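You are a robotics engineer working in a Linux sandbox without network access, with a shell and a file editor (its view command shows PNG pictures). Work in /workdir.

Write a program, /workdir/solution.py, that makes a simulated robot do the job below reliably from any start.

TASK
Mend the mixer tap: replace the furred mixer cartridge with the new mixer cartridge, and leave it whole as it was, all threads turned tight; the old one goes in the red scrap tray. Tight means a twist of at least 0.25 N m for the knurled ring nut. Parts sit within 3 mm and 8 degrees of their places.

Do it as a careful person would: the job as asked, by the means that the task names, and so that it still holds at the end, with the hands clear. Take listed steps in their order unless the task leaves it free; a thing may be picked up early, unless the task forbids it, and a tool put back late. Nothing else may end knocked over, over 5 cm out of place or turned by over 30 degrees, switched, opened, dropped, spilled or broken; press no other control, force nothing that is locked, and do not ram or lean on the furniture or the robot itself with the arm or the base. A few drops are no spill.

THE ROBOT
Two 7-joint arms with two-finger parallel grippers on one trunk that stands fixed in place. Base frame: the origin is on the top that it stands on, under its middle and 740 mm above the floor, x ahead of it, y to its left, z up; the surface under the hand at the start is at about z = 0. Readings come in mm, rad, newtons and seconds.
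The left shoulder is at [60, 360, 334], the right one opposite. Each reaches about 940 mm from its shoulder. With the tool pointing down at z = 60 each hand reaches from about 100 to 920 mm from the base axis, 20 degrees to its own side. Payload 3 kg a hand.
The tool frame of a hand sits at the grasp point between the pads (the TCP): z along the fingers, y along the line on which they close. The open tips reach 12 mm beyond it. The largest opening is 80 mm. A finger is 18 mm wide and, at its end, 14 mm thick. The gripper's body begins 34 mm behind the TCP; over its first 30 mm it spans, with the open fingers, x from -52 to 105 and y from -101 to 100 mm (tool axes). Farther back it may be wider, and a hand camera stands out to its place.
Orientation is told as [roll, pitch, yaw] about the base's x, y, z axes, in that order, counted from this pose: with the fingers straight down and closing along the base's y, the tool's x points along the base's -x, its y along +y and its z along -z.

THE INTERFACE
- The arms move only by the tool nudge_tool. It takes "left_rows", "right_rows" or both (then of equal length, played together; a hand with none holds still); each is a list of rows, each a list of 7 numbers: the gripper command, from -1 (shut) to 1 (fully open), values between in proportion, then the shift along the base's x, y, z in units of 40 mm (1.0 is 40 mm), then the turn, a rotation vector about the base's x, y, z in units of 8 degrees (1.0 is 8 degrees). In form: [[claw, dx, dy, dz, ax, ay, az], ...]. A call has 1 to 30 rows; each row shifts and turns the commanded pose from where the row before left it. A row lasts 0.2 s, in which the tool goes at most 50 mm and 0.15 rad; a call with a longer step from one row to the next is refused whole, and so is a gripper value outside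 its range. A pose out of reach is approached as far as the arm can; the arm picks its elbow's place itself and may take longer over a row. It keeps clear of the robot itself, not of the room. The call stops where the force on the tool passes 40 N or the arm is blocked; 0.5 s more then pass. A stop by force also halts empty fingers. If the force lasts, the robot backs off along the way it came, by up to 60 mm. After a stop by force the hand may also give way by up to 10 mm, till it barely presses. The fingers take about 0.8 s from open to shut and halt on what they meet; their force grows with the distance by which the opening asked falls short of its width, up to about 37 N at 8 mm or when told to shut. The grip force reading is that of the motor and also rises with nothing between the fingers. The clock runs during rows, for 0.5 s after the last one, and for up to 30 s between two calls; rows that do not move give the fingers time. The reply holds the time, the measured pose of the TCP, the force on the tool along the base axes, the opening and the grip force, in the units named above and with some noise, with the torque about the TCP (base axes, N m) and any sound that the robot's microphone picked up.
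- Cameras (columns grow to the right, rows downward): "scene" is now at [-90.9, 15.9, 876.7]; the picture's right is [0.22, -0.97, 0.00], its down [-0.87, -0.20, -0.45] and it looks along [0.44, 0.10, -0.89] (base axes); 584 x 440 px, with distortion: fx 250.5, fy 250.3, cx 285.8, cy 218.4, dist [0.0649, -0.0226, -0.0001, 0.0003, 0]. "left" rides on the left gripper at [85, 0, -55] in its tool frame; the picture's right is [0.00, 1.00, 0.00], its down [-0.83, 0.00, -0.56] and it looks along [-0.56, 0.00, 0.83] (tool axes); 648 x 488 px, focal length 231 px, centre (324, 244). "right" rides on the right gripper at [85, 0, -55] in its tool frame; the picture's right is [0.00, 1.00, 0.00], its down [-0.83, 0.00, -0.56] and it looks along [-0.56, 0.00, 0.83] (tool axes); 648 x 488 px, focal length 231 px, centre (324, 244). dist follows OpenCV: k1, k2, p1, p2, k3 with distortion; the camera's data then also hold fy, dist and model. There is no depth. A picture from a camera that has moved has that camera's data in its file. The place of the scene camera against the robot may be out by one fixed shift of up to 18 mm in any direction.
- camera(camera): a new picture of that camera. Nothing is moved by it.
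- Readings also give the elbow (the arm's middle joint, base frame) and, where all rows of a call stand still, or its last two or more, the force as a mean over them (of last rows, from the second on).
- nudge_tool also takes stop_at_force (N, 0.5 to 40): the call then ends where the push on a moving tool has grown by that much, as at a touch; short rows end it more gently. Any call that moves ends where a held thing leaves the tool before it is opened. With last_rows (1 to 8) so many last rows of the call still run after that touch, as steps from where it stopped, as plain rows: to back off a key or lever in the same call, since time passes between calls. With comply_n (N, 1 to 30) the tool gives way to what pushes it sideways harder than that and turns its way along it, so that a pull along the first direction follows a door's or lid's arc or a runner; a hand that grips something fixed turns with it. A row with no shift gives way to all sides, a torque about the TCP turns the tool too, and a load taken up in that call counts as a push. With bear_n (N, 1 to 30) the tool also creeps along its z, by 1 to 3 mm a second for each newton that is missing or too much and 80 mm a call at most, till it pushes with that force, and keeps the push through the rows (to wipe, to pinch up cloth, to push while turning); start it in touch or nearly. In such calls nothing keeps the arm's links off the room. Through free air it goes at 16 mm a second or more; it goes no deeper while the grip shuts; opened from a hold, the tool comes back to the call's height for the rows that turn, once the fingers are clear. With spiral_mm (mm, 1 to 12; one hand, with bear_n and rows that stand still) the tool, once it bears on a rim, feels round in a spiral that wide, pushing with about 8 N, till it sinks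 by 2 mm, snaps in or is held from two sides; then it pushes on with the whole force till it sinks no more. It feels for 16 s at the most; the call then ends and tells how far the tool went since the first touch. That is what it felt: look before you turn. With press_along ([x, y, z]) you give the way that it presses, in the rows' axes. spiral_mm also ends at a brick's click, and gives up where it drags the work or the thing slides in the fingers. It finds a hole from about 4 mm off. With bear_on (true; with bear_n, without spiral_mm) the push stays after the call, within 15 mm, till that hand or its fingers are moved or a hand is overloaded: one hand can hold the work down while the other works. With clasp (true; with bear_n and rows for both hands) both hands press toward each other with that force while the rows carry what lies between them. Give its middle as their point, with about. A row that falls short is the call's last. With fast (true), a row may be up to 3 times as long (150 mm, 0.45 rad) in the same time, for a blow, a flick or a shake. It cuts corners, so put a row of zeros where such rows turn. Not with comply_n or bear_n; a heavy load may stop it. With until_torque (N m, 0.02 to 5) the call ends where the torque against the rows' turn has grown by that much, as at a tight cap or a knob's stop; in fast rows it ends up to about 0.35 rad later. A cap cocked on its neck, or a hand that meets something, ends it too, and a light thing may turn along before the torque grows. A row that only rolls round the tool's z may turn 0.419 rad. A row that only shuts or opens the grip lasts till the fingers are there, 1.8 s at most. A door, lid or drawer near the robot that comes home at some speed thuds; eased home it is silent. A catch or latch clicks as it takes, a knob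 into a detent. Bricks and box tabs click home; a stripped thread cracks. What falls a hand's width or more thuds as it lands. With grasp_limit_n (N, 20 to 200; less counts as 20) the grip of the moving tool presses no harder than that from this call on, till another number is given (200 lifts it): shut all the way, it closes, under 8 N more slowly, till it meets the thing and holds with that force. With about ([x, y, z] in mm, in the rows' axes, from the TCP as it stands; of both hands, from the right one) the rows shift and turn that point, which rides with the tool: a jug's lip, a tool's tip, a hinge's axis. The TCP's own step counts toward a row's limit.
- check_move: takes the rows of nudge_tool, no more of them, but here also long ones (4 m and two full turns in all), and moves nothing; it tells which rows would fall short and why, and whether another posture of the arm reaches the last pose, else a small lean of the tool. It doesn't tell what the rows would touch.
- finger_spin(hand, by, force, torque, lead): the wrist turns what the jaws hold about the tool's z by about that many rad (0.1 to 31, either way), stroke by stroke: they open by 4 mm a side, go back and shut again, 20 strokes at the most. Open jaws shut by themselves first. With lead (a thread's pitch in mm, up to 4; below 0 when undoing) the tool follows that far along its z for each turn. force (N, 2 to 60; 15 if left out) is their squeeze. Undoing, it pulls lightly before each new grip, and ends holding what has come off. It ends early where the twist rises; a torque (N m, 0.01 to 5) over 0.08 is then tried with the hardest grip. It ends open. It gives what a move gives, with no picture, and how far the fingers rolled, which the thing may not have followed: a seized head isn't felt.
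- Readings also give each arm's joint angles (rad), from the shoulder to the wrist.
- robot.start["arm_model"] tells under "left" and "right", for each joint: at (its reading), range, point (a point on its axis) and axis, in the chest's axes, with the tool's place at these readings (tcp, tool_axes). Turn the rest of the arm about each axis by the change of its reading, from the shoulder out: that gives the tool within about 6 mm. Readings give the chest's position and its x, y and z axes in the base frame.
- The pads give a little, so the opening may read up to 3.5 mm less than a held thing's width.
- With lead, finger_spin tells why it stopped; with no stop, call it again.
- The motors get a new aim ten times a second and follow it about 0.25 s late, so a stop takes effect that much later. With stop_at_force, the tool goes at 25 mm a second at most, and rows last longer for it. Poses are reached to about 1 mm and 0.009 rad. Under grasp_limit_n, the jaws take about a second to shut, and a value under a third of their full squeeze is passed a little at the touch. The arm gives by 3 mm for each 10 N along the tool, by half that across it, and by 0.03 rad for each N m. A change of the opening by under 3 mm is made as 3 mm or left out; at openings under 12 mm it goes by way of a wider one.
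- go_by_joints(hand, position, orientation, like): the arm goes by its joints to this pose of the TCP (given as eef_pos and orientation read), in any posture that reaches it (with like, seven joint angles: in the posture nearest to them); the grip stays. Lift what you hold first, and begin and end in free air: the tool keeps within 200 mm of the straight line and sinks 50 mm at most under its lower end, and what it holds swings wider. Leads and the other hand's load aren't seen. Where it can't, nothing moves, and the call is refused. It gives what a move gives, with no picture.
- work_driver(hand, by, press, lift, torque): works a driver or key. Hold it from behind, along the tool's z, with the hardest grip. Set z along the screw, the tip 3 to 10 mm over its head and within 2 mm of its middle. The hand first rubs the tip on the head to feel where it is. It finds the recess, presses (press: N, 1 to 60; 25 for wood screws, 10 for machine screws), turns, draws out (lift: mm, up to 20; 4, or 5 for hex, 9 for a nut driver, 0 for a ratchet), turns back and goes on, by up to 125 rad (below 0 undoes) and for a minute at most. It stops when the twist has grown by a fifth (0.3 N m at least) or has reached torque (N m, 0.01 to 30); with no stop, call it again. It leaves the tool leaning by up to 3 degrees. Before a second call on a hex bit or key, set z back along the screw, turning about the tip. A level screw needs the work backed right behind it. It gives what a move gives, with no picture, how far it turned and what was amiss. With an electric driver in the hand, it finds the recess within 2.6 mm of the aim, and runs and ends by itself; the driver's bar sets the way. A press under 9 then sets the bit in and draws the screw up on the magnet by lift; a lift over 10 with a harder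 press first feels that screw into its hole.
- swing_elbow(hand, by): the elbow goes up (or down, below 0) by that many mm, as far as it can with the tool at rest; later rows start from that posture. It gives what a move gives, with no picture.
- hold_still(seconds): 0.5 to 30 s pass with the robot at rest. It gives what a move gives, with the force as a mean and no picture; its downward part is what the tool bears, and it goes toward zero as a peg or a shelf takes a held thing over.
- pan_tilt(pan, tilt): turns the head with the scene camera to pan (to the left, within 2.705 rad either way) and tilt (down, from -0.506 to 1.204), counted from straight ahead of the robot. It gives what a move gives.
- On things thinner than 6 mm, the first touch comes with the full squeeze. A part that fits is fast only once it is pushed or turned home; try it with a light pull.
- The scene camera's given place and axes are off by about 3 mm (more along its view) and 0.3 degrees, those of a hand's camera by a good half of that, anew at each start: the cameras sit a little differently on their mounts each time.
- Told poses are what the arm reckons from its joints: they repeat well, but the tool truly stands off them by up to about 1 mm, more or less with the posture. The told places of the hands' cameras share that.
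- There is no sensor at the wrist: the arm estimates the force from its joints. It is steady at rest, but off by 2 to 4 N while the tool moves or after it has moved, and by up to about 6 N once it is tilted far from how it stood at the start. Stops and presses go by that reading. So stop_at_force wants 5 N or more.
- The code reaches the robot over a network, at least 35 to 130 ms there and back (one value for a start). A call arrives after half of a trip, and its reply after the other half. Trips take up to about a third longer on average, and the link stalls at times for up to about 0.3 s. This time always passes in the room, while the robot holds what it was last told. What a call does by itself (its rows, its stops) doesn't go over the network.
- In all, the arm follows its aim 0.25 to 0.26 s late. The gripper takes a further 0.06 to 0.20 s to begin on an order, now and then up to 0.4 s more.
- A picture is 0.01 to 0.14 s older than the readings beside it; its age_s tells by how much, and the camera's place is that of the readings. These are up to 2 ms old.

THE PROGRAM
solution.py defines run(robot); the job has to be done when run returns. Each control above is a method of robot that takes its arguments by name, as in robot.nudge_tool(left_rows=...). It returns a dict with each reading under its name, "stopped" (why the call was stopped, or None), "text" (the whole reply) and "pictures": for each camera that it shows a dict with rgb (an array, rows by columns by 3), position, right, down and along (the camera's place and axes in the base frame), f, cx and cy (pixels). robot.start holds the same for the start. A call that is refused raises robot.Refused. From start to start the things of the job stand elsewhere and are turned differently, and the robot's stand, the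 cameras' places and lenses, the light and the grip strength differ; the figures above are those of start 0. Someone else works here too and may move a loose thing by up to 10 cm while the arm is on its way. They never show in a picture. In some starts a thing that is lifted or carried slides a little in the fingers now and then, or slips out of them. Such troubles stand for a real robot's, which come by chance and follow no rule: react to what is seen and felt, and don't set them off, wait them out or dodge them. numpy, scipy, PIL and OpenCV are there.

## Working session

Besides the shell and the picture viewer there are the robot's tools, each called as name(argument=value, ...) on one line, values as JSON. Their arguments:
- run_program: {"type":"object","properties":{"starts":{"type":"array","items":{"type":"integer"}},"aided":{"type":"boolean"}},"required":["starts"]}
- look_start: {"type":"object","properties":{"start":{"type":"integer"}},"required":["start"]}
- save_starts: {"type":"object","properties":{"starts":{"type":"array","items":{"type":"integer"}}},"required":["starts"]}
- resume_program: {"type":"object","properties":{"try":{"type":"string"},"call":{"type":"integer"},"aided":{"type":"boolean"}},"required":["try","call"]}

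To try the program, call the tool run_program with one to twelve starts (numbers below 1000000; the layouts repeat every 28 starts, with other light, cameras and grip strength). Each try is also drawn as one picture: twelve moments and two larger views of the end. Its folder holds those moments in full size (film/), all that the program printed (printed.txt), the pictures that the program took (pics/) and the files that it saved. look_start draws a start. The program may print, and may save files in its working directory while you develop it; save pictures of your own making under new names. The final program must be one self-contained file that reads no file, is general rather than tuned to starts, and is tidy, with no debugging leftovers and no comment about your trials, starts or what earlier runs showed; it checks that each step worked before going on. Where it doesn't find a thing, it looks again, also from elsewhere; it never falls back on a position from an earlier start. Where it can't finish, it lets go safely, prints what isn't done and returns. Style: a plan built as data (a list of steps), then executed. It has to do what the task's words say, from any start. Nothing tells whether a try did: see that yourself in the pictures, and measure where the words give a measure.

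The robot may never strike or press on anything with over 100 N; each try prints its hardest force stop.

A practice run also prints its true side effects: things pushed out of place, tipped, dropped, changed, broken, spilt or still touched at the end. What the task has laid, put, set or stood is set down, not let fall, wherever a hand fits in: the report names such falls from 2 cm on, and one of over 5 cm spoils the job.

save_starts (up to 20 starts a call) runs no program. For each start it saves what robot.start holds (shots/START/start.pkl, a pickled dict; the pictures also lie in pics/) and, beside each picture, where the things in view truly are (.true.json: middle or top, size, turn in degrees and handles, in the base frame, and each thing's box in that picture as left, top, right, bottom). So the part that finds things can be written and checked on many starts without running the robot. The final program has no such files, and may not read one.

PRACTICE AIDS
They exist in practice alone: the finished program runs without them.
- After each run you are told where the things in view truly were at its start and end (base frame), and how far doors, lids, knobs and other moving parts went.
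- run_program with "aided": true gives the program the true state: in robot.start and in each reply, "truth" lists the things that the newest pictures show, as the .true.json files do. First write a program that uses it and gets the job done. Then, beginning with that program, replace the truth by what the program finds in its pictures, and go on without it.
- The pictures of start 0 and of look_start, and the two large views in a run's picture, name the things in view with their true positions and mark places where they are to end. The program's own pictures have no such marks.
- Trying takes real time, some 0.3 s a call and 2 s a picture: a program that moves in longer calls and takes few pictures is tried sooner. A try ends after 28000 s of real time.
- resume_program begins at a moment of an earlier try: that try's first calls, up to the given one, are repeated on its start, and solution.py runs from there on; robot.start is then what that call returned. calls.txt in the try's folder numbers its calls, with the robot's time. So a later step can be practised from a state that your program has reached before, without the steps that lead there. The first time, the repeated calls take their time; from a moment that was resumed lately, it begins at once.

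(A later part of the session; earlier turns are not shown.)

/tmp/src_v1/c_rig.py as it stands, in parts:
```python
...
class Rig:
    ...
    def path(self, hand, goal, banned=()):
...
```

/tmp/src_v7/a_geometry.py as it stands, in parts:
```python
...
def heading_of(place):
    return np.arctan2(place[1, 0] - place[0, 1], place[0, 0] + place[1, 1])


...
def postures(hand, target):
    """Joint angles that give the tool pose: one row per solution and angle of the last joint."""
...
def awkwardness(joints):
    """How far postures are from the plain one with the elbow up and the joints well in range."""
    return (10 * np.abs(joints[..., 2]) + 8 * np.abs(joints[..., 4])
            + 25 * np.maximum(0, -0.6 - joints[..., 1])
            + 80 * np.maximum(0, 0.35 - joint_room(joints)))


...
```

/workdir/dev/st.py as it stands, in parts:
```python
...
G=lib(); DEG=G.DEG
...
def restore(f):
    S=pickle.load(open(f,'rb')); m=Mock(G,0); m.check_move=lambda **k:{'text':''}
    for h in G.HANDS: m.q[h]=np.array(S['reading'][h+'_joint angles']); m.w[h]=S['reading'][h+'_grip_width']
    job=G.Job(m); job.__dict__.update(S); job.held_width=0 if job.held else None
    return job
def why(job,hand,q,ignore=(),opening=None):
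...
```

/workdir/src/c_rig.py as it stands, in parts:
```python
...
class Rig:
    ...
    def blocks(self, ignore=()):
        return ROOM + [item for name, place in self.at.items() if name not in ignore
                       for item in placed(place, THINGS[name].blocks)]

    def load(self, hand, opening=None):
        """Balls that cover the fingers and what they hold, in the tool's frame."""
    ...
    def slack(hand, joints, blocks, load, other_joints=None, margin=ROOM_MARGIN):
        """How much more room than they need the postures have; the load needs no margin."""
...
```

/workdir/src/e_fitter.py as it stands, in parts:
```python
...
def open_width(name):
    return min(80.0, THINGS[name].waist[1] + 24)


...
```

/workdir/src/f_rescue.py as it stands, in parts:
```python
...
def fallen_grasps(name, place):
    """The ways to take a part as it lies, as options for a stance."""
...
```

```bash
cd /workdir && cat src/c_rig.py src/b1_things.py
```

```text
# --------------------------------------------------------------------------------- motion

ROBOT_MARGIN, ROOM_MARGIN, NARROW_MARGIN, TRAVEL_MARGIN = 4.0, 15.0, 1.0, 20.0
CLUTTER_HEIGHT, UNSEEN_HEIGHT = 45.0, 420.0
SWEEP_STEP = 8 * DEG
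SMALL_STEP = (1.5, 1.5, 1.5, DEG, DEG, DEG)  # below this the joints stick and then overshoot


@dataclass
class Stance:
    """A way to come straight down to a thing: the grasp and the postures from there upward."""
    hand: str
    hold: np.ndarray
    rise: float
    line: np.ndarray
    merit: float
    blocks: list  # what has to be kept clear of on that line
    load: np.ndarray
    margin: float


class Rig:
    """The robot's readings and moves, and the places of the things that it has to avoid."""

    def __init__(self, robot):
        self.robot, self.reading = robot, robot.start
        self.opening = {hand: 80.0 for hand in HANDS}
        self.at = {}
        self.astray = {}  # parts that have to be looked for, and where they were last
        self.held = self.holder = self.in_hand = self.held_width = None
        self.aim, self.missed = None, []  # the tool pose last aimed at, and those that failed
        self.clutter = [block((0, 0, 0), (2000, 2000, UNSEEN_HEIGHT))]  # hands travel above this

    def call(self, control, **arguments):
        """Make a move; tell why it was stopped, if it was."""
        self.reading = getattr(self.robot, control)(**arguments)
        if self.held and self.width(self.holder) < self.held_width - 5:
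            name, self.held = self.held, None
            self.astray[name] = self.tool(self.holder) @ self.in_hand
            raise Failure(f'the {name} has left the fingers')
        return self.reading['stopped']

    def tool(self, hand):
        result = pose(*self.reading[hand + '_eef_pos'])
        turn = Rotation.from_euler('xyz', self.reading[hand + '_orientation'])
        result[:3, :3] = turn.as_matrix() @ ZERO_ORIENTATION
        return result

    def joints(self, hand):
        return np.array(self.reading[hand + '_joint angles'], float)

    def force(self, hand):
        return np.array(self.reading[hand + '_contact_force'], float)

    def twist(self, hand):
        return self.reading[hand + '_moment'][2]

    def width(self, hand):
        return self.reading[hand + '_grip_width']

    def rows(self, hand, step, pace):
        step = np.r_[step, np.zeros(6 - len(step))]
        count = max(np.linalg.norm(step[:3]) / pace, np.linalg.norm(step[3:]) / 0.14)
        count = int(count) + 1
        row = np.r_[self.opening[hand] / 40 - 1, step[:3] / 40, step[3:] / (8 * DEG)]
        row[1:] /= count
        return [row.tolist()] * count

    def step(self, hand, step, pace=20.0, **options):
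        """Shift and turn the tool's aim, by `pace` mm a row at most."""
        rows = self.rows(hand, step, pace)
        for first in range(0, len(rows), 30):
            stopped = self.call('nudge_tool', **{hand + '_rows': rows[first:first + 30]}, **options)
            if stopped:
                return stopped
        return None

    def push_on(self, hand, step, pace=20.0):
        """Make a step that nothing should stop."""
        if self.step(hand, step, pace):
            raise Failure(f'the {hand} arm was stopped: {self.reading["stopped"]}')

    def move(self, hand, target, within=2.0):
        """Go straight to a pose in free air, correcting what the arm falls short."""
        for _ in range(4):
            error = difference(self.tool(hand), target)
            if np.linalg.norm(error * (1, 1, 0.5, 60, 60, 20)) < within:
                return
            self.push_on(hand, error * np.where(np.abs(error) < SMALL_STEP, 0.6, 1))
        if np.linalg.norm(difference(self.tool(hand), target)[:3]) > within + 3:
            raise Failure(f'the {hand} hand does not get where it should')

    def feel(self, hand, height, force=9.0, pace=4.0):
        """Go straight up or down to a height, or till a touch; tell how far short the tool is."""
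        for _ in range(4):
            before = self.tool(hand)[2, 3]
            stopped = self.step(hand, (0, 0, height - before), pace, stop_at_force=force)
            if not stopped or abs(self.tool(hand)[2, 3] - before) < 0.7:
                break
        return abs(height - self.tool(hand)[2, 3])

    def touch_down(self, hand, height):
        """The same, softly, where a touch is to be expected."""
        return self.feel(hand, height, 7.0, 2.0)

    def grip(self, hand, opening):
        self.opening[hand] = float(np.clip(opening, 0, 80))
        if self.step(hand, np.zeros(3)):
            self.step(hand, np.zeros(3))

    def blocks(self, ignore=()):
        return ROOM + [item for name, place in self.at.items() if name not in ignore
                       for item in placed(place, THINGS[name].blocks)]

    def load(self, hand, opening=None):
        """Balls that cover the fingers and what they hold, in the tool's frame."""
        half = (self.width(hand) if opening is None else opening) / 2
        balls = [(0, side * (half + out), z, radius) for side in (1, -1)
                 for out, z, radius in ((7, 1, 10), (22, -20, 16))]
        if self.held and hand == self.holder:
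            cover = np.array(THINGS[self.held].balls)
            balls += list(np.c_[carry(self.in_hand, cover[:, :3]), cover[:, 3]])
        return np.array(balls, float)

    @staticmethod
    def slack(hand, joints, blocks, load, other_joints=None, margin=ROOM_MARGIN):
        """How much more room than they need the postures have; the load needs no margin."""
        centres, radii = arm_balls(hand, joints, load)
        links = len(radii) - len(load)
        height = (centres[..., 2] - radii)[:, SHOULDER_BALLS:links].min(1)
        room = block_gap(blocks, centres, radii + margin * (np.arange(len(radii)) < links))
        own = robot_gap(hand, centres, radii, other_joints) - ROBOT_MARGIN
        return np.min([own, room, height - 8], 0)

    def best_rest(self, hand, line):
        """The rest posture of the other arm that leaves this arm most room, and that room."""
        idle = self.joints(OTHER[hand])
        choices = np.vstack([idle, REST_POSTURES])
        centres, radii = arm_balls(hand, line)
        gaps = ball_gap(centres.reshape(1, -1, 3), np.tile(radii, len(line)),
                        *arm_balls(OTHER[hand], choices)) - ARM_BERTH - ROBOT_MARGIN
        effort = np.abs(choices - idle).max(1)
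        best = np.argmax(np.minimum(gaps, 45) - 5 * effort - 8 * (effort > 0))
        return choices[best], gaps[best]

    def stances(self, place, options, rise, ignore=(), opening=80.0, keep=5, margin=ROOM_MARGIN):
        """Stances at a place, best first, from options (hand, grasp, bonus)."""
        def merit(hand, joints, slack):
            effort = 2 * np.abs(joints - self.joints(hand)).max(1) + awkwardness(joints)
            return np.minimum(slack, 35) + 2 * np.minimum(slack - 16, 0) - effort

        blocks, ranked, found = self.blocks(ignore), [], []
        loads = {hand: self.load(hand, opening) for hand in HANDS}
        for hand, hold, bonus in options:
            joints = postures(hand, place @ hold)
            if not len(joints):
                continue
            bonus -= 40 * sum(alike(missed, place @ hold) for missed in self.missed)
            joints = joints[np.argsort(awkwardness(joints))[:120:3]]
            slack = self.slack(hand, joints, blocks, loads[hand], None, margin)
            merits, unused = merit(hand, joints, slack) + bonus, slack > 0
            for k in np.argsort(-merits):
                if unused[k]:
                    ranked.append((merits[k], bonus, hand, hold, joints[k]))
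                    unused &= np.abs(joints - joints[k]).max(1) > 0.7
        ranked.sort(key=lambda item: -item[0])
        for best, bonus, hand, hold, joints in ranked[:12 * keep]:
            if sum(stance.merit > best - 3 for stance in found) >= keep:
                break
            line = follow(hand, joints, (0, 0, rise, 0, 0, 0), 4)
            if (alike(tool_pose(hand, line[-1]), raised(place @ hold, rise), 1)
                    and joint_room(line).min() > 0.08):
                slack = np.minimum(self.slack(hand, line, blocks, loads[hand], None, margin),
                                   self.best_rest(hand, line)[1])
                if slack.min() > 0:
                    worth = merit(hand, line, slack).min() + bonus
                    found.append(Stance(hand, hold, rise, line, worth, blocks, loads[hand], margin))
        return sorted(found, key=lambda stance: -stance.merit)[:keep]

    def sweep(self, hand, joints, limit, ignore=(), other_joints=None):
        """How far the hand can turn about the upright each way, and the postures on the way."""
        blocks, ends, passed = self.blocks(ignore), [], [joints[None]]
        for sign in (-1, 1):
            count = int(limit / SWEEP_STEP + 0.01)
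            way = follow(hand, joints, (0, 0, 0, 0, 0, sign * count * SWEEP_STEP), count)[1:]
            free = ((self.slack(hand, way, blocks, self.load(hand), other_joints) > 0)
                    & (joint_room(way) > 0.12))
            count = np.cumprod(free).sum()
            ends.append(sign * count * SWEEP_STEP)
            passed.append(way[:count])
        return ends, np.concatenate(passed)

    def leeway(self, hand, goal):
        """A function that tells what room postures have to spare on the way to a goal.

        Near both ends it asks for no more room than these have.
        """
        start, idle = self.joints(hand), self.joints(OTHER[hand])
        blocks, load = self.blocks(), self.load(hand) + (0, 0, 0, 8)

        def spare(joints):
            centres, radii = arm_balls(hand, joints, load)
            above = block_gap(self.clutter, centres[:, INNER_BALLS:], radii[INNER_BALLS:])
            slack = self.slack(hand, joints, blocks, load, idle)
            return np.c_[slack, above - ROOM_MARGIN] - TRAVEL_MARGIN

        ends = np.array([start, goal])
        lack, wrists = np.maximum(0, 4 - spare(ends)), link_frames(hand, ends)[1][:, 5:]

        def eased(joints):
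            away = np.linalg.norm(link_frames(hand, joints)[1][:, None, 5:] - wrists, axis=-1)
            nearness = ramp(-away.max(-1, keepdims=True), -260, -100)
            return (spare(joints) + (lack * nearness).max(1)).min(1)

        return eased

    def leads_down(self, stance, joints):
        """Whether the tool can go down from a posture at the top of a stance."""
        hand, idle = stance.hand, self.joints(OTHER[stance.hand])
        line = follow(hand, joints, (0, 0, -stance.rise, 0, 0, 0), 4)
        slack = self.slack(hand, line, stance.blocks, stance.load, idle, stance.margin)
        return slack.min() > 0 and awkwardness(line).max() < awkwardness(stance.line).max() + 22

    def straight_way(self, stance):
        """A level and a sloping step that carry the tool to the top of a stance, or none."""
        hand, goal = stance.hand, stance.line[-1]
        leeway, direct = self.leeway(hand, goal), difference(self.tool(hand), tool_pose(hand, goal))
        angle = np.linalg.norm(direct[3:])
        other_way = np.r_[direct[:3], direct[3:] * (1 - 2 * np.pi / max(angle, 1.0))]
        for share, whole in product((0, 0.5, 1), (direct, other_way)[:1 + (angle > 1)]):
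            level = share * whole * (1, 1, 0, 1, 1, 1)
            legs = [leg for leg in (level, whole - level)[::-1 if whole[2] > 0 else 1] if leg.any()]
            way = self.joints(hand)[None]
            for leg in legs:
                parts = len(self.rows(hand, leg, 25))
                way = np.vstack([way, follow(hand, way[-1], leg, parts)[1:]])
            if (np.abs(np.diff(way, axis=0)).max(initial=0) < 0.4 and joint_room(way).min() > 0.08
                    and leeway(way).min() > 0 and self.leads_down(stance, way[-1])):
                return legs
        return []

    def glide(self, hand, start, end):
        """Go by the joints between two postures, in pieces along which the tool runs straight.

        Tells whether the arm has kept to the postures asked for.
        """
        line = np.linspace(start, end, 11)
        way = link_frames(hand, line)[1][:, -1]
        if (np.linalg.norm(way - np.linspace(way[0], way[-1], 11), axis=1).max() > 110
                or way[:, 2].min() < min(way[0, 2], way[-1, 2]) - 30):
            middle = line[3 + np.minimum(np.abs(line[3:8, 1]), 0.15).argmax()]
            return self.glide(hand, start, middle) and self.glide(hand, middle, end)
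        target = tool_pose(hand, end)
        angles = Rotation.from_matrix(target[:3, :3] @ ZERO_ORIENTATION).as_euler('xyz')
        if self.call('go_by_joints', hand=hand, position=target[:3, 3].tolist(),
                     orientation=angles.tolist(), like=end.tolist()):
            raise Failure(f'the {hand} arm was stopped on its way: {self.reading["stopped"]}')
        return np.abs(self.joints(hand) - end).max() < 0.3

    def travel(self, hand, goal):
        """Bring an arm to a posture round all obstacles; tell whether there was a way."""
        banned = []
        for _ in range(8):
            off = np.diff(link_frames(hand, [self.joints(hand), goal])[1], axis=0)
            if np.abs(off).max() < 25 and abs(self.joints(hand)[6] - goal[6]) < 0.3:
                return True
            route = find_path(hand, self.joints(hand), goal, self.leeway(hand, goal), banned)
            if route is None:
                return False
            for leg in zip(route, route[1:]):
                try:
                    if not self.glide(hand, *leg):
                        break
                except self.robot.Refused:
                    banned.append(leg)
                    break
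        return False

    def rest(self, hand):
        return self.travel(hand, rest_posture(110 * DEG))

    def make_way(self, hand, line):
        """Move the other arm out of the way of this arm's postures, if it is in it."""
        other = OTHER[hand]
        rest = self.best_rest(hand, line)[0]
        return self.travel(other, rest) or self.rest(hand) and self.travel(other, rest)

    def reach(self, stance):
        """Bring an arm to the top of a stance, gently if it is laden; tell whether it got there."""
        hand, goal = stance.hand, stance.line[-1]
        legs = self.straight_way(stance) if self.held and hand == self.holder else []
        for leg in legs:
            self.push_on(hand, leg)
        if (legs and alike(self.tool(hand), tool_pose(hand, goal))
                and self.leads_down(stance, self.joints(hand))):
            return True
        return self.travel(hand, goal) or self.rest(OTHER[hand]) and self.travel(hand, goal)

    def allows(self, hand, step):
        """Whether the robot would make a step in full."""
        rows = self.rows(hand, step, 40)
        return 'short' not in self.robot.check_move(**{hand + '_rows': rows})['text']

    def get_to(self, stance, place):
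        """Go to the top of a stance; tell whether the tool is there and can go down."""
        hand, self.aim = stance.hand, place @ stance.hold
        if self.make_way(hand, stance.line) and self.reach(stance):
            self.move(hand, raised(self.aim, stance.rise))
            if self.allows(hand, (0, 0, -stance.rise)):
                return True
        self.missed.append(self.aim)
        return False

    def approach(self, stances, place):
        """Go to the top of the first stance that can be reached, and return it."""
        for stance in stances:
            if self.get_to(stance, place):
                return stance
        raise Failure('no arm can get there')


# --------------------------------------------------------------------------------- things
# An edge is a row of four vectors: a point, the tangent and the normals of its two faces.

def unit(angle, slope=0.0):
    angle = np.asarray(angle, float)
    return np.stack([np.cos(angle) * np.cos(slope), np.sin(angle) * np.cos(slope),
                     np.sin(slope) + 0 * angle], -1)


def circle(radius, z, count=12, centre=(0, 0)):
    return radius * unit(np.arange(count) * 2 * np.pi / count) + (*centre, z)


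def rim(radius, z, slopes=(0, 90), centre=(0, 0)):
    """A level circular edge between two faces whose normals have these slopes."""
    count = int(10 + 2.2 * radius)
    angles = np.arange(count) * 2 * np.pi / count
    return np.stack([circle(radius, z, count, centre), unit(angles + np.pi / 2)]
                    + [unit(angles, slope * DEG) for slope in slopes], 1)


def ridge(start, end, normals, spacing=2.5):
    """A straight edge."""
    along = np.subtract(end, start)
    count = int(np.linalg.norm(along) / spacing) + 1
    points = start + along * (np.arange(count)[:, None] + 0.5) / count
    return np.array([[point, along / np.linalg.norm(along), *normals] for point in points])


def square(half, z, slopes=(0, 90), corner=0.5, spacing=2.5):
    """The level edges of a square, without its corners."""
    side = ridge((half, corner - half, z), (half, half - corner, z),
                 [unit(0, slope * DEG) for slope in slopes], spacing)
    return np.concatenate([side @ spin(2, k * np.pi / 2).T for k in range(4)])


def wall(radius, low, high):
    """A cylinder's side: it shows an edge only where it is seen grazingly."""
    return np.concatenate([
        ridge(radius * unit(angle) + (0, 0, low), radius * unit(angle) + (0, 0, high),
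              unit([angle - 6 * DEG, angle + 6 * DEG]), 3.5)
        for angle in np.arange(0, 360, 12) * DEG])


def post(half, low, high):
    """The upright edges of a square bar."""
    corner = ridge((half, half, low), (half, half, high), unit([0, np.pi / 2]))
    return np.concatenate([corner @ spin(2, k * np.pi / 2).T for k in range(4)])


def slab(centre, half, rounding, spacing=4.0):
    """The outline of a level slab whose upper and lower edges are rounded."""
    edges, core = [], np.subtract(half, rounding)
    for slope in np.arange(-82.5, 90, 15) * DEG:
        for angle in np.arange(4) * np.pi / 2:
            middle = centre + core * (unit(angle) + (0, 0, np.sign(slope)))
            middle += rounding * unit(angle, slope)
            reach = (core - 2) * unit(angle + np.pi / 2)
            normals = [unit(angle, slope + side * 7.5 * DEG) for side in (-1, 1)]
            edges.append(ridge(middle - reach, middle + reach, normals, spacing))
    return np.concatenate(edges)


def handle_edges():
    edges = slab((43, 0, 17.8), (40, 10.9, 3.4), 1.8, 2.5) @ spin(1, -10 * DEG).T
    return edges[edges[:, 0, 0] > 25]


def grid(xs, ys, z):
    return np.array([(x, y, z) for x in xs for y in ys], float)


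def on_leaflet(*places):
    """Points of the leaflet's face, given across from its middle and up from its lower edge."""
    return np.array([(95 - up * np.sin(30 * DEG), across, up * np.cos(30 * DEG))
                     for across, up in places])


@dataclass
class Thing:
    """What a thing takes up and looks like."""
    blocks: list
    spots: list  # (colour, points); 'no' before a colour means any other
    edges: list = ()
    period: float = 2 * np.pi  # the turn after which it looks the same; 0 if it is round
    colour: str = None  # if given, only borders of this colour count as its edges
    grain: float = 5.0  # the step in which it is searched for
    tall: list = ()  # balls that cover what may hide the spots of that colour

    def __post_init__(self):
        self.edges = np.concatenate(self.edges) if self.edges else None


@dataclass(kw_only=True)
class Part(Thing):
    """A part of the tap: also how it is held and how it goes on."""
    balls: list
    top: float  # its height on its axis
    width: float  # between the fingers
    grip_height: float
    waist: tuple  # the height and width at which it is taken from the side
    sides: tuple = tuple(range(0, 360, 20))  # where the hand's camera may be, in degrees
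    lies: tuple = ((180, 0), (90, 0))  # its roll and pitch when it has fallen over, in degrees
    seat: float  # the height of its underside on the tap
    mouth: float  # the same where it first meets the tap
    push: float  # the force that takes it home


ABOVE, BELOW = (75, 105), (-75, -105)  # the faces of an edge that shows from that side only
ROLLED = ((90, 0), (90, 30), (90, 60))
STEM_EDGES = [square(4.9, 79, spacing=1.5), post(4.9, 54, 78)]
CARTRIDGE = dict(
    blocks=[column(20, 42), column(8, 79)], balls=beads((0, 0, 16), (0, 0, 40), 23, 2),
    edges=STEM_EDGES + [rim(17.3, 0.7, (0, -90)), wall(17.5, 3, 35), rim(16.9, 38.1),
                        rim(12.2, 38.1, (0, -90)), wall(12, 40, 51), rim(12.1, 52.1)],
    period=np.pi / 2, top=79, width=9.6, grip_height=67, waist=(52, 23.8), sides=(0, 90, 180, 270),
    lies=ROLLED, seat=75, mouth=105, push=6)
LUG_ROOT = np.array([(17.5, y, z) for y in (-1, 1) for z in (27, 29, 31)])
PLATE_MIDDLE = 10.0  # how far in front of the tap's axis the middle of its plate is
TRAY_FLOOR = 4.0  # how high a part stands in a tray
STACK = ('old cartridge', 'nut', 'shroud', 'ring', 'lever')  # the parts on the tap, from below
ON_STEM = ('ring', 'lever')  # those with a square hole
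THINGS = {
    'tap': Thing(
        [block((10, 0, 7), (75, 75, 7)), column(28, 105), block((70, 0, 65), (50, 17, 18))],
        spots=[*[('green', square(half, 14, spacing=22)[:, 0] + (10, 0, 0)) for half in (48, 65)],
               ('no green', square(88, 7, spacing=26)[:, 0] + (10, 0, 0)),
               ('no green', np.concatenate([grid(range(40, 116, 12), (-8, 8), 75),
                                            grid(range(-15, 76, 15), (-5, 5), 158)]))],
        edges=[slab((10, 0, 7), (75, 75, 7), 3)], colour='green', grain=14,
        tall=beads((0, 0, 25), (0, 0, 140), 29, 5) + beads((40, 0, 62), (105, 0, 70), 19, 4)
        + beads((40, 0, 155), (70, 0, 160), 14, 3)),
    'scrap tray': Thing(
        [block((side, 0, 15), (3, 65, 15)) for side in (-62, 62)]
        + [block((0, side, 15), (65, 3, 15)) for side in (-62, 62)],
        spots=[('red', square(55, 25, spacing=20)[:, 0]), ('red', circle(25, 4)),
               ('no red', square(78, 30, spacing=20)[:, 0])],
        edges=[square(65, 29, (-5, 75), corner=14, spacing=3)],
        period=np.pi / 2, colour='red', grain=16),
    'leaflet': Thing(
        [block((19, 0, 132), (3, 210, 153), pitch=-30 * DEG),
         block((-76, 0, 120), (3, 210, 122), pitch=9 * DEG), block((-10, 0, 60), (50, 210, 60))],
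        spots=[('green', on_leaflet((-160, 172), (-125, 183), (48, 40), (75, 52), (138, 92),
                                    (160, 93), (185, 92), (138, 42), (160, 41), (185, 42))),
               ('red', on_leaflet((-153, 77), (-117, 128))),
               ('brass', on_leaflet((35, 203), (65, 203))),
               ('white', on_leaflet((30, 290), (100, 290), (170, 290), (-185, 230), (-118, 225),
                                    (-80, 215), (-12, 215), (112, 225), (115, 170), (-190, 85),
                                    (-118, 80), (-15, 80), (15, 120), (88, 110), (150, 15)))],
        grain=20),
    'old cartridge': Part(
        spots=[('no blue', np.concatenate([circle(10, z, 6) for z in (8, 20, 32)]))], **CARTRIDGE),
    'new cartridge': Part(
        spots=[('blue', np.concatenate([circle(11, z, 6) for z in (5, 12, 19)])),
               ('no blue', circle(32, 18)), ('no blue', circle(3, 74))], **CARTRIDGE),
    'nut': Part(
        [column(25, 18)], balls=[(0, 0, 12, 26)],
        spots=[('brass', circle(19, 17.5)), ('no brass', circle(38, 9))],
        edges=[rim(23.9, 17.5), rim(13.15, 17.5, (180, 90)), rim(24.1, 0.5, (0, -90)),
               wall(24.3, 2, 15), rim(21, 0, BELOW), rim(13.15, 14.5, BELOW)],
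        period=0, top=17.5, width=48.2, grip_height=18, waist=(9, 48.2),
        seat=99, mouth=114, push=4),
    'shroud': Part(
        [column(28, 31)], balls=[(0, 0, 16, 31)], spots=[],
        edges=[rim(27.4, 31), rim(13.4, 31, (180, 90)), rim(27.5, 0.5, (0, -90)), wall(27.5, 2, 29),
               rim(25.3, 0, BELOW), rim(13.4, 29.5, BELOW)],
        period=0, top=31, width=54.6, grip_height=29, waist=(16, 54.6),
        seat=93, mouth=117, push=22),
    'ring': Part(
        [column(12, 10)], balls=[(0, 0, 5, 14)],
        spots=[('red', circle(9.5, 10))],
        edges=[rim(11.9, 10), square(5.3, 10, (180, 90), spacing=1.5), rim(11.9, 0, (0, -90)),
               wall(12, 1, 9), square(5.3, 0, BELOW, spacing=1.5)],
        period=np.pi / 2, grain=4, top=10, width=22.8, grip_height=13, waist=(5, 22.8), lies=ROLLED,
        seat=127, mouth=154, push=22),
    'lever': Part(
        [column(24, 30), block((50, 0, 26), (30, 11, 10))],
        balls=[(0, 0, 15, 27), (45, 0, 23, 14), (70, 0, 29, 14)],
        spots=[(colour, grid(range(30, 76, 9), (-5, 5), 28)) for colour in ('no table', 'no red')],
        edges=[rim(21, 27.8, (45, 90)), rim(24, 24.8, (0, 45)), wall(24, 2, 23), handle_edges(),
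               rim(23.8, 0.3, (0, -90)), rim(13, 0, BELOW), square(5.3, 5.5, BELOW, spacing=1.5)]
        + [rim(2.8, 27.8, ABOVE, (-4, y)) for y in (-8, 8)],
        top=28, width=47.6, grip_height=17, waist=(6, 47.6),
        sides=(0, 20, 38, 142, 160, 180, 200, 218, 322, 340), lies=((180, -4.5), (90, 9), (-90, 9)),
        seat=132, mouth=154, push=10),
}
```

```bash
cd /workdir && ls runs/049_start1021 && cat runs/049_start1021/printed.txt | head -40 && cat > dev/t51.py <<'E'
import sys; sys.path.insert(0,'/workdir/dev')
from st import *
job=restore('/workdir/runs/049_start1021/state3.pkl')
for n,p in job.at.items(): print(n,p[:3,3],np.degrees(G.heading_of(p)))
name='old cartridge'; place=job.at[name]; print(place)
for hand,hold,bonus in G.fallen_grasps(name,place):
    T=place@hold; Q=G.postures(hand,T)
    if not len(Q): print(hand,bonus,'no ik'); continue
    Q=Q[np.argsort(G.awkwardness(Q))[:120:3]]
    s=job.slack(hand,Q,job.blocks((name,)),job.load(hand,G.open_width(name)),None,1.0)
    k=s.argmax()
    print(hand,round(bonus),T[:3,2],round(s[k],1),why(job,hand,Q[k],(name,),G.open_width(name)))
E
OMP_NUM_THREADS=1 python dev/t51.py
```

```text
calls.txt
film
film.png
log.txt
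pics
pics.pkl
printed.txt
solution.py
state1.pkl
state2.pkl
state3.pkl
state4.pkl
state5.pkl
state6.pkl
state7.pkl
state8.pkl
Trying to put the furred cartridge in the scrap tray: the old cartridge has left the fingers.
Trying to put the furred cartridge in the scrap tray: the old cartridge is not to be found.
Trying to put the furred cartridge in the scrap tray: no arm can get there.
Trying to put the furred cartridge in the scrap tray: no arm can get there.
Trying to put the furred cartridge in the scrap tray: no arm can get there.
Trying to put the furred cartridge in the scrap tray: no arm can get there.
Trying to put the furred cartridge in the scrap tray: no arm can get there.
Trying to put the furred cartridge in the scrap tray: no arm can get there.
Not done: put the furred cartridge in the scrap tray; find the lug of the new cartridge; put the new cartridge in; put the ring nut on; tighten the ring nut; put the shroud on; put the stop ring on; put the lever on; take the hands away
tap [232.16  92.94   0.  ] -170.06903742692546
scrap tray [ 238.7  -117.58    0.  ] -12.530586979511105
new cartridge [229.95 314.67   4.  ] 0.0
leaflet [468.7  185.92   0.  ] 177.99422679874272
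lever [ 399.32 -169.3     0.  ] 120.26112162609273
ring [ 501.11 -229.98    0.  ] -179.98980934828708
shroud [ 420.47 -268.93    0.  ] 119.99999999999999
nut [ 539.93 -309.32   -0.  ] 90.0
old cartridge [254.93 244.21  15.97] -36.25642602366575
[[  0.74  -0.08  -0.67 254.93]
 [ -0.67   0.07  -0.74 244.21]
 [  0.1    0.99  -0.    15.97]
 [  0.     0.     0.     1.  ]]
left -30 [ 0.52  0.57 -0.64] -43.4 arm-89/0 tap-42/36 ownfoot15/37 trunk30/30
left -109 [ 0.52  0.57 -0.64] -43.4 arm-93/0 tap-42/32 ownfoot15/42 trunk30/30
left -70 [ 0.35  0.72 -0.6 ] -50.6 arm-87/0 tap-50/36 ownfoot29/37 trunk32/30
left -149 [ 0.35  0.72 -0.6 ] -50.6 arm-106/0 tap-50/32 ownfoot29/42 trunk32/30
left -70 [ 0.68  0.42 -0.6 ] -41.7 arm-63/0 tap-25/36 trunk-21/27 ownfoot10/37
left -149 [ 0.68  0.42 -0.6 ] -26.2 arm-87/0 tap-25/32 ownfoot10/42 trunk47/29
left -15 [ 0.39  0.43 -0.82] -34.0 arm-83/0 tap-33/36 ownfoot8/37 new cartridge63/47
left -94 [ 0.39  0.43 -0.82] -34.0 arm-99/0 tap-33/32 ownfoot8/42 trunk21/19
left -55 [ 0.18  0.62 -0.77] -35.5 arm-88/0 tap-35/36 ownfoot26/37 new cartridge65/47
left -134 [ 0.18  0.62 -0.77] -35.5 arm-92/0 tap-35/32 ownfoot26/42 new cartridge65/49
left -55 [ 0.59  0.24 -0.77] -22.9 arm-61/0 tap-22/46 ownfoot-2/32 trunk24/23
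left -134 [ 0.59  0.24 -0.77] -12.8 arm-95/0 tap-12/32 trunk-6/19 ownfoot-2/36
left 0 [ 0.23  0.26 -0.94] -19.1 arm-83/0 tap-18/36 ownfoot0/32 new cartridge58/48
left -79 [ 0.23  0.26 -0.94] -19.1 arm-104/0 tap-18/32 ownfoot0/36 trunk39/25
left -40 [-0.01  0.47 -0.88] -18.3 arm-89/0 tap-17/36 ownfoot23/37 trunk25/19
left -119 [-0.01  0.47 -0.88] -18.3 arm-52/0 tap-17/32 ownfoot23/42 new cartridge62/50
left -40 [ 0.47  0.04 -0.88] -21.4 arm-95/0 ownfoot-17/32 tap3/36 ownshoulder44/0
left -119 [ 0.47  0.04 -0.88] -21.4 arm-95/0 ownfoot-17/36 tap3/32 new cartridge15/46
left -10 [ 0.12  0.13 -0.98] -9.0 arm-53/0 tap-5/36 ownfoot-5/32 new cartridge54/48
left -89 [ 0.12  0.13 -0.98] -9.0 arm-53/0 tap-5/32 ownfoot-5/36 new cartridge33/46
left -50 [-0.13  0.36 -0.92] -6.8 arm-98/0 tap-7/50 ownfoot21/37 new cartridge58/48
left -129 [-0.13  0.36 -0.92] -6.8 arm-106/0 tap-7/48 ownfoot21/42 new cartridge55/46
left -50 [ 0.37 -0.09 -0.92] -30.0 arm-60/0 ownfoot-26/32 tap13/49 new cartridge47/44
left -129 [ 0.37 -0.09 -0.92] -30.0 arm-60/0 ownfoot-26/36 new cartridge7/46 tap13/47
left -20 [ 0.  0. -1.] -11.9 arm-18/0 ownfoot-8/32 tap5/49 new cartridge46/32
left -99 [ 0.  0. -1.] -11.9 arm-18/0 ownfoot-8/36 tap5/47 new cartridge27/46
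left -60 [-0.25  0.23 -0.94] -6.4 arm-105/0 tap-6/50 ownfoot20/37 new cartridge55/48
left -139 [-0.25  0.23 -0.94] -6.4 tap-6/48 arm-4/0 ownfoot20/42 new cartridge44/46
left -60 no ik
left -138.53981633974485 no ik
right -30 [ 0.52  0.57 -0.64] -43.4 tap-42/32 trunk9/21 foot15/42 arm59/0
right -109 [ 0.52  0.57 -0.64] -43.4 tap-42/36 foot15/37 trunk30/30 new cartridge64/49
right -70 no ik
right -148.53981633974485 no ik
right -70 [ 0.68  0.42 -0.6 ] -41.7 tap-25/32 foot10/42 trunk11/20 arm63/0
right -149 [ 0.68  0.42 -0.6 ] -26.2 tap-25/36 foot10/37 trunk19/19 new cartridge58/46
right -15 [ 0.39  0.43 -0.82] -34.0 tap-33/32 trunk-8/26 foot8/42 new cartridge63/47
right -94 [ 0.39  0.43 -0.82] -34.0 tap-33/36 trunk-26/25 foot8/37 new cartridge58/46
right -55 [ 0.18  0.62 -0.77] -35.5 tap-35/32 foot26/42 new cartridge65/47 leaflet80/0
right -134 [ 0.18  0.62 -0.77] -35.5 tap-35/36 foot26/37 scrap tray63/25 new cartridge65/49
right -55 [ 0.59  0.24 -0.77] -22.9 tap-22/46 foot-2/36 trunk33/15 new cartridge62/48
right -134 [ 0.59  0.24 -0.77] -12.8 tap-12/36 foot-2/32 trunk17/19 new cartridge35/46
right 0 [ 0.23  0.26 -0.94] -19.1 tap-18/32 foot0/36 new cartridge58/48 arm67/0
right -79 [ 0.23  0.26 -0.94] -19.1 tap-18/36 foot0/32 arm29/0 new cartridge40/46
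right -40 [-0.01  0.47 -0.88] -18.3 tap-17/32 foot23/42 trunk51/26 new cartridge62/48
right -119 [-0.01  0.47 -0.88] -18.3 tap-17/36 foot23/37 new cartridge62/50 leaflet78/42
right -40 [ 0.47  0.04 -0.88] -21.4 foot-17/36 tap3/32 trunk39/23 arm45/0
right -119 [ 0.47  0.04 -0.88] -21.4 foot-17/32 tap3/36 new cartridge15/46 trunk19/23
right -10 [ 0.12  0.13 -0.98] -9.0 tap-5/32 foot-5/36 new cartridge54/48 arm63/0
right -89 [ 0.12  0.13 -0.98] -9.0 tap-5/36 foot-5/32 new cartridge33/46 arm63/0
right -50 [-0.13  0.36 -0.92] -6.8 tap-7/50 foot21/42 leaflet48/25 new cartridge58/48
right -129 [-0.13  0.36 -0.92] -6.8 tap-7/48 foot21/37 leaflet49/25 new cartridge55/46
right -50 [ 0.37 -0.09 -0.92] -30.0 foot-26/36 trunk-19/20 tap13/49 arm29/0
right -129 [ 0.37 -0.09 -0.92] -30.0 foot-26/32 new cartridge7/46 tap13/47 arm30/0
right -20 [ 0.  0. -1.] -11.9 foot-8/36 tap5/49 trunk16/15 arm37/0
right -99 [ 0.  0. -1.] -11.9 foot-8/32 tap5/47 new cartridge27/46 arm61/0
right -60 [-0.25  0.23 -0.94] -6.4 tap-6/50 foot20/42 trunk33/15 new cartridge55/48
right -139 [-0.25  0.23 -0.94] -6.4 tap-6/48 foot20/37 new cartridge44/46 leaflet67/42
right -60 [ 0.26 -0.23 -0.94] -34.8 foot-31/36 tap13/49 arm18/0 trunk22/15
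right -139 [ 0.26 -0.23 -0.94] -34.8 foot-31/32 trunk-9/18 new cartridge8/46 tap13/47
```

```bash
cd /workdir && sed -n 1,368p src/a_geometry.py
```

```text
"""Replace the cartridge of a mixer tap. Lengths are in mm, angles in rad, forces in N.

Every thing has a 4x4 pose with its origin on its underside, z up its axis and x towards its
front (spout, handle, lug, printed face). The job itself is the list PLAN at the end.
"""
from contextlib import suppress
from dataclasses import dataclass
from itertools import chain, islice, product

import cv2
import numpy as np
from scipy.ndimage import map_coordinates
from scipy.optimize import least_squares
from scipy.sparse.csgraph import dijkstra
from scipy.spatial.transform import Rotation

DEG = np.pi / 180
HANDS = ('left', 'right')
OTHER = {'left': 'right', 'right': 'left'}


class Failure(Exception):
    """A step could not be done."""


# ---------------------------------------------------------------------------------- poses

def spin(axis, angle):
    """Rotation matrices about the x, y or z axis (0, 1, 2)."""
    angle = np.asarray(angle, float)
    i, j = (axis + 1) % 3, (axis + 2) % 3
    matrix = np.zeros(angle.shape + (3, 3))
    matrix[..., axis, axis] = 1
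    matrix[..., i, i] = matrix[..., j, j] = np.cos(angle)
    matrix[..., j, i] = np.sin(angle)
    matrix[..., i, j] = -np.sin(angle)
    return matrix


def pose(x=0.0, y=0.0, z=0.0, heading=0.0, pitch=0.0):
    result = np.eye(4)
    result[:3, :3] = spin(2, heading) @ spin(1, pitch)
    result[:3, 3] = x, y, z
    return result


def twisted(step):
    """The pose made of a shift and a rotation vector."""
    result = pose(*step[:3])
    result[:3, :3] = Rotation.from_rotvec(step[3:]).as_matrix()
    return result


def stepped(place, step):
    """A pose shifted and turned on the spot, in base axes."""
    result = twisted(step)
    result[:3, :3] = result[:3, :3] @ place[:3, :3]
    result[:3, 3] += place[:3, 3]
    return result


def difference(start, end):
    """Shift and rotation vector from one pose to another, in base axes."""
    turn = Rotation.from_matrix(end[:3, :3] @ start[:3, :3].T).as_rotvec()
    return np.r_[end[:3, 3] - start[:3, 3], turn]


def alike(a, b, within=12.0):
    """Whether two poses differ by less than so many mm and degrees."""
    return np.abs(difference(a, b) / (1, 1, 1, DEG, DEG, DEG)).max() < within


def raised(place, height):
    return pose(z=height) @ place


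def turned(place, angle):
    return stepped(place, (0, 0, 0, 0, 0, angle))


def heading_of(place):
    return np.arctan2(place[1, 0] - place[0, 1], place[0, 0] + place[1, 1])


def stands(place):
    return place[2, 2] > np.cos(7 * DEG)


def apart(a, b):
    """Level distance between two poses."""
    return np.linalg.norm(a[:2, 3] - b[:2, 3])


def wrap(angle, period=2 * np.pi):
    return (angle + period / 2) % period - period / 2


def carry(place, points):
    return points @ place[:3, :3].T + place[:3, 3]


FINGERS_DOWN = np.diag([1.0, -1.0, -1.0, 1.0])
ZERO_ORIENTATION = np.diag([-1.0, 1.0, -1.0])


def grasp(height, side=0.0, lean=0.0):
    """Tool pose on a thing's axis; the hand camera is towards the angle `side` from its front."""
    return pose(z=height, heading=side, pitch=lean) @ FINGERS_DOWN


# ----------------------------------------------------------------------------------- arms

SHOULDER = {'left': np.array([60.0, 360.0, 334.0]), 'right': np.array([60.0, -360.0, 334.0])}
MIRROR = {'left': -1, 'right': 1}
UPPER_ARM, ELBOW_OFFSET, FOREARM, WRIST_OFFSET, TOOL = 316.0, 82.5, 384.0, 88.0, 207.0
LINKS = np.array([[0, 0, 0], [0, 0, 0], [ELBOW_OFFSET, 0, UPPER_ARM], [-ELBOW_OFFSET, 0, FOREARM],
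                  [0, 0, 0], [-WRIST_OFFSET, 0, 0], [0, 0, TOOL]])
JOINT_MIN = np.array([-2.862, -1.728, -2.862, 0.5, -2.862, -0.576, -3.648])
JOINT_MAX = np.array([2.862, 1.728, 2.862, 3.037, 2.862, 3.124, 2.077])


def beads(start, end, radius, count):
    """A row of balls (x, y, z, radius)."""
    return [(*centre, radius) for centre in np.linspace(start, end, count)]


LINK_BALLS = [np.array(balls) for balls in (
    beads((0, 0, 0), (0, -75, 0), 56, 3) + beads((0, -40, -70), (0, 0, -150), 58, 2),
    beads((0, 0, 0), (0, 75, 0), 56, 3) + beads((0, 45, 70), (0, 0, 160), 58, 3),
    beads((-82.5, 0, -110), (-40, 30, -30), 56, 3) + beads((0, 0, 0), (0, 58, 0), 55, 2),
    beads((82.5, -58, -384), (0, 0, -290), 56, 4) + [(0, 0, -230, 56)],
    beads((0, 10, -190), (0, 80, -120), 48, 3) + beads((0, 85, -70), (0, 80, 0), 46, 2)
    + [(0, 35, 0, 50)],
    beads((88, -8, 0), (0, 0, 0), 50, 3) + [(0, 0, -38, 45), (0, 0, 45, 45)],
    beads((0, -72, -75), (0, 72, -75), 33, 5) + beads((0, -80, -54), (0, 80, -54), 22, 6)
    + [(0, 0, -122, 46), (-28, 0, -58, 24), (50, 0, -75, 22), (85, 0, -58, 26)])]
SHOULDER_BALLS = sum(len(balls) for balls in LINK_BALLS[:2])
INNER_BALLS = sum(len(balls) for balls in LINK_BALLS[:5])


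def link_frames(hand, joints):
    """Axes and origins of the seven links for each row of joint angles; the last is the tool."""
    joints = np.atleast_2d(joints)
    axes, origin = np.eye(3), np.tile(SHOULDER[hand], (len(joints), 1))
    all_axes, origins = [], []
    for k, link in enumerate(LINKS):
        axes = axes @ (spin(1, joints[:, k]) if k % 2 else spin(2, MIRROR[hand] * joints[:, k]))
        origin = origin + axes @ link
        all_axes.append(axes)
        origins.append(origin)
    return np.stack(all_axes, 1), np.stack(origins, 1)


def tool_pose(hand, joints):
    axes, origins = link_frames(hand, joints)
    result = pose(*origins[0, -1])
    result[:3, :3] = axes[0, -1]
    return result


def arm_balls(hand, joints, load=()):
    """Centres and radii of balls that cover the arm, and of the extra ones at the tool."""
    axes, origins = link_frames(hand, joints)
    groups = [(k, balls * (1, MIRROR[hand], 1, 1)) for k, balls in enumerate(LINK_BALLS)]
    groups.append((6, np.reshape(load, (-1, 4))))
    centres = [origins[:, k, None] + balls[:, :3] @ axes[:, k].transpose(0, 2, 1)
               for k, balls in groups]
    return np.concatenate(centres, 1), np.concatenate([balls[:, 3] for _, balls in groups])


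def joint_room(joints):
    return np.minimum(joints - JOINT_MIN, JOINT_MAX - joints).min(-1)


def angle_about(a, b, axis):
    return np.arctan2((np.cross(a, b) * axis).sum(-1), (a * b).sum(-1))


def postures(hand, target):
    """Joint angles that give the tool pose: one row per solution and angle of the last joint."""
    mirror, tool_z = MIRROR[hand], target[:3, 2]
    q7 = np.arange(JOINT_MIN[6], JOINT_MAX[6], 0.025)
    wrist_x, axis6 = (target[:3, :3] @ spin(2, -mirror * q7))[:, :, :2].transpose(2, 0, 1)
    wrist = target[:3, 3] - TOOL * tool_z + WRIST_OFFSET * wrist_x - SHOULDER[hand]
    span = np.linalg.norm(wrist, axis=1, keepdims=True)
    line = wrist / span
    upper, fore = np.hypot(UPPER_ARM, ELBOW_OFFSET), np.hypot(FOREARM, ELBOW_OFFSET)
    found = []
    with np.errstate(invalid='ignore'):
        at_shoulder = (np.arccos((upper ** 2 + span ** 2 - fore ** 2) / (2 * upper * span))
                       + np.arctan2(ELBOW_OFFSET, UPPER_ARM))
        at_wrist = (np.arccos((fore ** 2 + span ** 2 - upper ** 2) / (2 * fore * span))
                    + np.arctan2(ELBOW_OFFSET, FOREARM))
        along_x, along_z = (line * wrist_x).sum(1, keepdims=True), line @ tool_z[:, None]
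        for wrist_sign in (1, -1):
            q6 = (np.arctan2(-along_x, along_z)
                  + wrist_sign * np.arccos(np.cos(at_wrist) / np.hypot(along_x, along_z)))
            axis5 = np.cos(q6) * tool_z - np.sin(q6) * wrist_x
            outward = (line * np.cos(at_wrist) - axis5) / np.sin(at_wrist)
            axis3 = line * np.cos(at_shoulder) + outward * np.sin(at_shoulder)
            axis4 = np.cross(outward, line)
            for sign in (1, -1):
                q1 = np.arctan2(sign * axis3[:, 1], sign * axis3[:, 0])
                axis2 = spin(2, q1)[:, :, 1]
                found.append(np.column_stack([
                    mirror * q1, sign * np.arccos(axis3[:, 2]),
                    mirror * angle_about(axis2, axis4, axis3), at_shoulder + at_wrist,
                    mirror * angle_about(axis4, axis6, axis5), wrap(q6 - 1.3) + 1.3, q7]))
        found = np.concatenate(found)
        return found[joint_room(found) > 0.1]


def follow(hand, joints, step, parts=6):
    """The postures that the arm passes when the tool makes a straight step (shift and turn)."""
    units = np.array([1e-3] * 3 + [1.0] * 3)
    start, passed = tool_pose(hand, joints), [np.array(joints, float)]
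    for share in np.arange(1, parts + 1) / parts:
        goal, now = stepped(start, np.asarray(step) * share), passed[-1]
        for _ in range(3):
            axes, origins = (item[0] for item in link_frames(hand, now))
            hinges = np.array([axes[k, :, 1] if k % 2 else MIRROR[hand] * axes[k, :, 2]
                               for k in range(7)])
            levers = origins[6] - np.vstack([SHOULDER[hand], origins[:6]])
            jacobian = np.hstack([np.cross(hinges, levers), hinges]) * units
            error = difference(tool_pose(hand, now), goal) * units
            now = now + jacobian @ np.linalg.solve(jacobian.T @ jacobian + 1e-5 * np.eye(6), error)
        passed.append(now)
    return np.array(passed)


# ------------------------------------------------------------------------------ obstacles

def block(centre, half, radius=0.0, pitch=0.0):
    """A box that is grown by a radius."""
    return pose(*centre, pitch=pitch), np.array(half, float), radius


def column(radius, height):
    return block((0, 0, height / 2), (0.6 * radius, 0.6 * radius, height / 2 - 0.2 * radius),
                 0.4 * radius)


def placed(place, blocks):
    return [(place @ frame, half, radius) for frame, half, radius in blocks]


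def block_gap(blocks, centres, radii, far=80.0):
    """For each posture, the least gap between its balls and the blocks, up to `far`."""
    gap = np.full(len(centres), far)
    low, high = centres.min(0) - radii[:, None], centres.max(0) + radii[:, None]
    for frame, half, radius in blocks:
        middle, reach = frame[:3, 3], np.abs(frame[:3, :3]) @ half + radius + far
        near = ((low < middle + reach) & (high > middle - reach)).all(1)
        if near.any():
            beyond = np.abs((centres[:, near] - middle) @ frame[:3, :3]) - half
            outside = np.linalg.norm(np.maximum(beyond, 0), axis=-1)
            distance = outside + np.minimum(beyond.max(-1), 0)
            gap = np.minimum(gap, (distance - radius - radii[near]).min(-1))
    return gap


def ball_gap(centres, radii, other_centres, other_radii):
    squares = ((centres ** 2).sum(-1)[:, :, None] + (other_centres ** 2).sum(-1)[:, None]
               - 2 * centres @ other_centres.transpose(0, 2, 1))
    return (np.sqrt(np.maximum(squares, 0)) - radii[:, None] - other_radii).min((1, 2))


TRUNK = [block((-80, 0, 475), (0, 0, 385), 12, pitch=-0.197), block((-100, 0, 880), (0, 0, 0), 80),
         column(50, 80), block((-12, 0, 98), (83, 20, 13), 5)]
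ARM_FOOT = {hand: block((33, SHOULDER[hand][1], 60), (92, 60, 45), 37) for hand in HANDS}
ARM_POST = {hand: block((60, SHOULDER[hand][1], 240), (0, 0, 100), 60) for hand in HANDS}
ROOM = [block((-1000, 0, 0), (520, 2000, 450)), block((0, 1200, 0), (2000, 500, 450)),
        block((0, -1200, 0), (2000, 500, 450))]
ARM_BERTH = 22.0  # the robot keeps its arms this much farther apart than from its body


def robot_gap(hand, centres, radii, other_joints=None):
    """Gap between an arm's balls and the rest of the robot."""
    outer = centres[:, INNER_BALLS:], radii[INNER_BALLS:]
    gaps = [block_gap(TRUNK + [ARM_FOOT[OTHER[hand]], ARM_POST[OTHER[hand]]], centres, radii),
            block_gap([ARM_FOOT[hand]], *outer),
            ball_gap(*outer, centres[:, :SHOULDER_BALLS], radii[:SHOULDER_BALLS])]
    if other_joints is not None:
        gaps.append(ball_gap(centres, radii, *arm_balls(OTHER[hand], other_joints)) - ARM_BERTH)
    return np.min(gaps, 0)


def awkwardness(joints):
    """How far postures are from the plain one with the elbow up and the joints well in range."""
    return (10 * np.abs(joints[..., 2]) + 8 * np.abs(joints[..., 4])
            + 25 * np.maximum(0, -0.6 - joints[..., 1])
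            + 80 * np.maximum(0, 0.35 - joint_room(joints)))


def between(start, end, step=0.04):
    """The postures on the straight way, by the joints, from one to another."""
    return np.linspace(start, end, int(np.abs(end - start).max() / step) + 2)


def joint_distance(a, b):
    return np.linalg.norm((a - b) * (1.0, 1.0, 0.8, 0.8, 0.5, 0.5, 0.3), axis=-1)


def steady(joints):
    """Which postures are fit to stop at: well in range, and the upper arm not bolt upright."""
    return (joint_room(joints) > 0.08) & (np.abs(joints[..., 1]) > 0.12)


def stepping_stones(hand, start, goal, slack, rng):
    """Grow a tree of free moves from each end till they meet; return the postures on that way."""
    def grow(tree, target):
        branch = tree[joint_distance(np.array([way[-1] for way in tree]), target).argmin()]
        line = between(branch[-1], target)
        free = np.cumprod(slack(line) > 0).astype(bool)
        stops = line[free & steady(line)][::-1][3 * (not free[-1])::8][::-1]
        tree += [[*branch, *stops[:k + 1]] for k in range(len(stops))]
        return free[-1]

    trees = [[start]], [[goal]]
    for count in range(1200):
        ours, theirs = trees[count % 2], trees[1 - count % 2]
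        if count < 2:
            target = follow(hand, ours[0][0], (0, 0, 160, 0, 0, 0), 4)[-1]
        elif count % 6 < 2:
            target = ours[rng.integers(len(ours))][-1] + rng.normal(0, 0.3, 7)
        else:
            target = start + rng.uniform(-0.2, 1.2, 7) * (goal - start) + rng.normal(0, 0.25, 7)
            target[[1, 3]] = rng.uniform((-1.1, 0.7), (0.8, 2.7))
            target[5] = np.pi - target[1] - target[3]
            if count % 6 < 4:
                outward = rng.uniform(-2.7, 2.7)
                target[:6] = rest_posture(outward, target[1] / 2 - 0.5, target[3])[:6]
        grow(ours, np.clip(target, JOINT_MIN + 0.1, JOINT_MAX - 0.1))
        if grow(theirs, ours[-1][-1]):
            return np.array(ours[-1] + theirs[-1])
    return None


def find_path(hand, start, goal, slack, banned=()):
    """Postures from start to goal between which `slack` stays positive, or None."""
    stones = stepping_stones(hand, start, goal, slack, np.random.default_rng(len(banned)))
    if stones is None:
        return None
    nodes = np.vstack([start, goal, stones[steady(stones)]])
    cost, clear = joint_distance(nodes[:, None], nodes) + 0.15, set()
    for a, b in banned:
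        cost[np.ix_(joint_distance(nodes, a) < 0.1, joint_distance(nodes, b) < 0.1)] = 0
    while (before := dijkstra(cost, indices=0, return_predecessors=True)[1])[1] >= 0:
        route = [1]
        while route[0]:
            route.insert(0, before[route[0]])
        for i, j in zip(route, route[1:]):
            if (i, j) not in clear and slack(between(nodes[i], nodes[j])).min() < -2:
                cost[i, j] = cost[j, i] = 0
                break
            clear.add((i, j))
        else:
            return nodes[route]
    return None


def rest_posture(outward, q2=-0.2, q4=1.0):
    """The hand held high, with the arm turned outward from straight ahead."""
    return np.array([-outward, q2, 0, q4, 0, np.pi - q2 - q4, -0.8])


REST_POSTURES = np.array([rest_posture(outward, *bend) for outward in np.arange(-10, 151, 10) * DEG
                          for bend in ((-0.45, 1.3), (-0.2, 1.0), (0.25, 0.7))])
```

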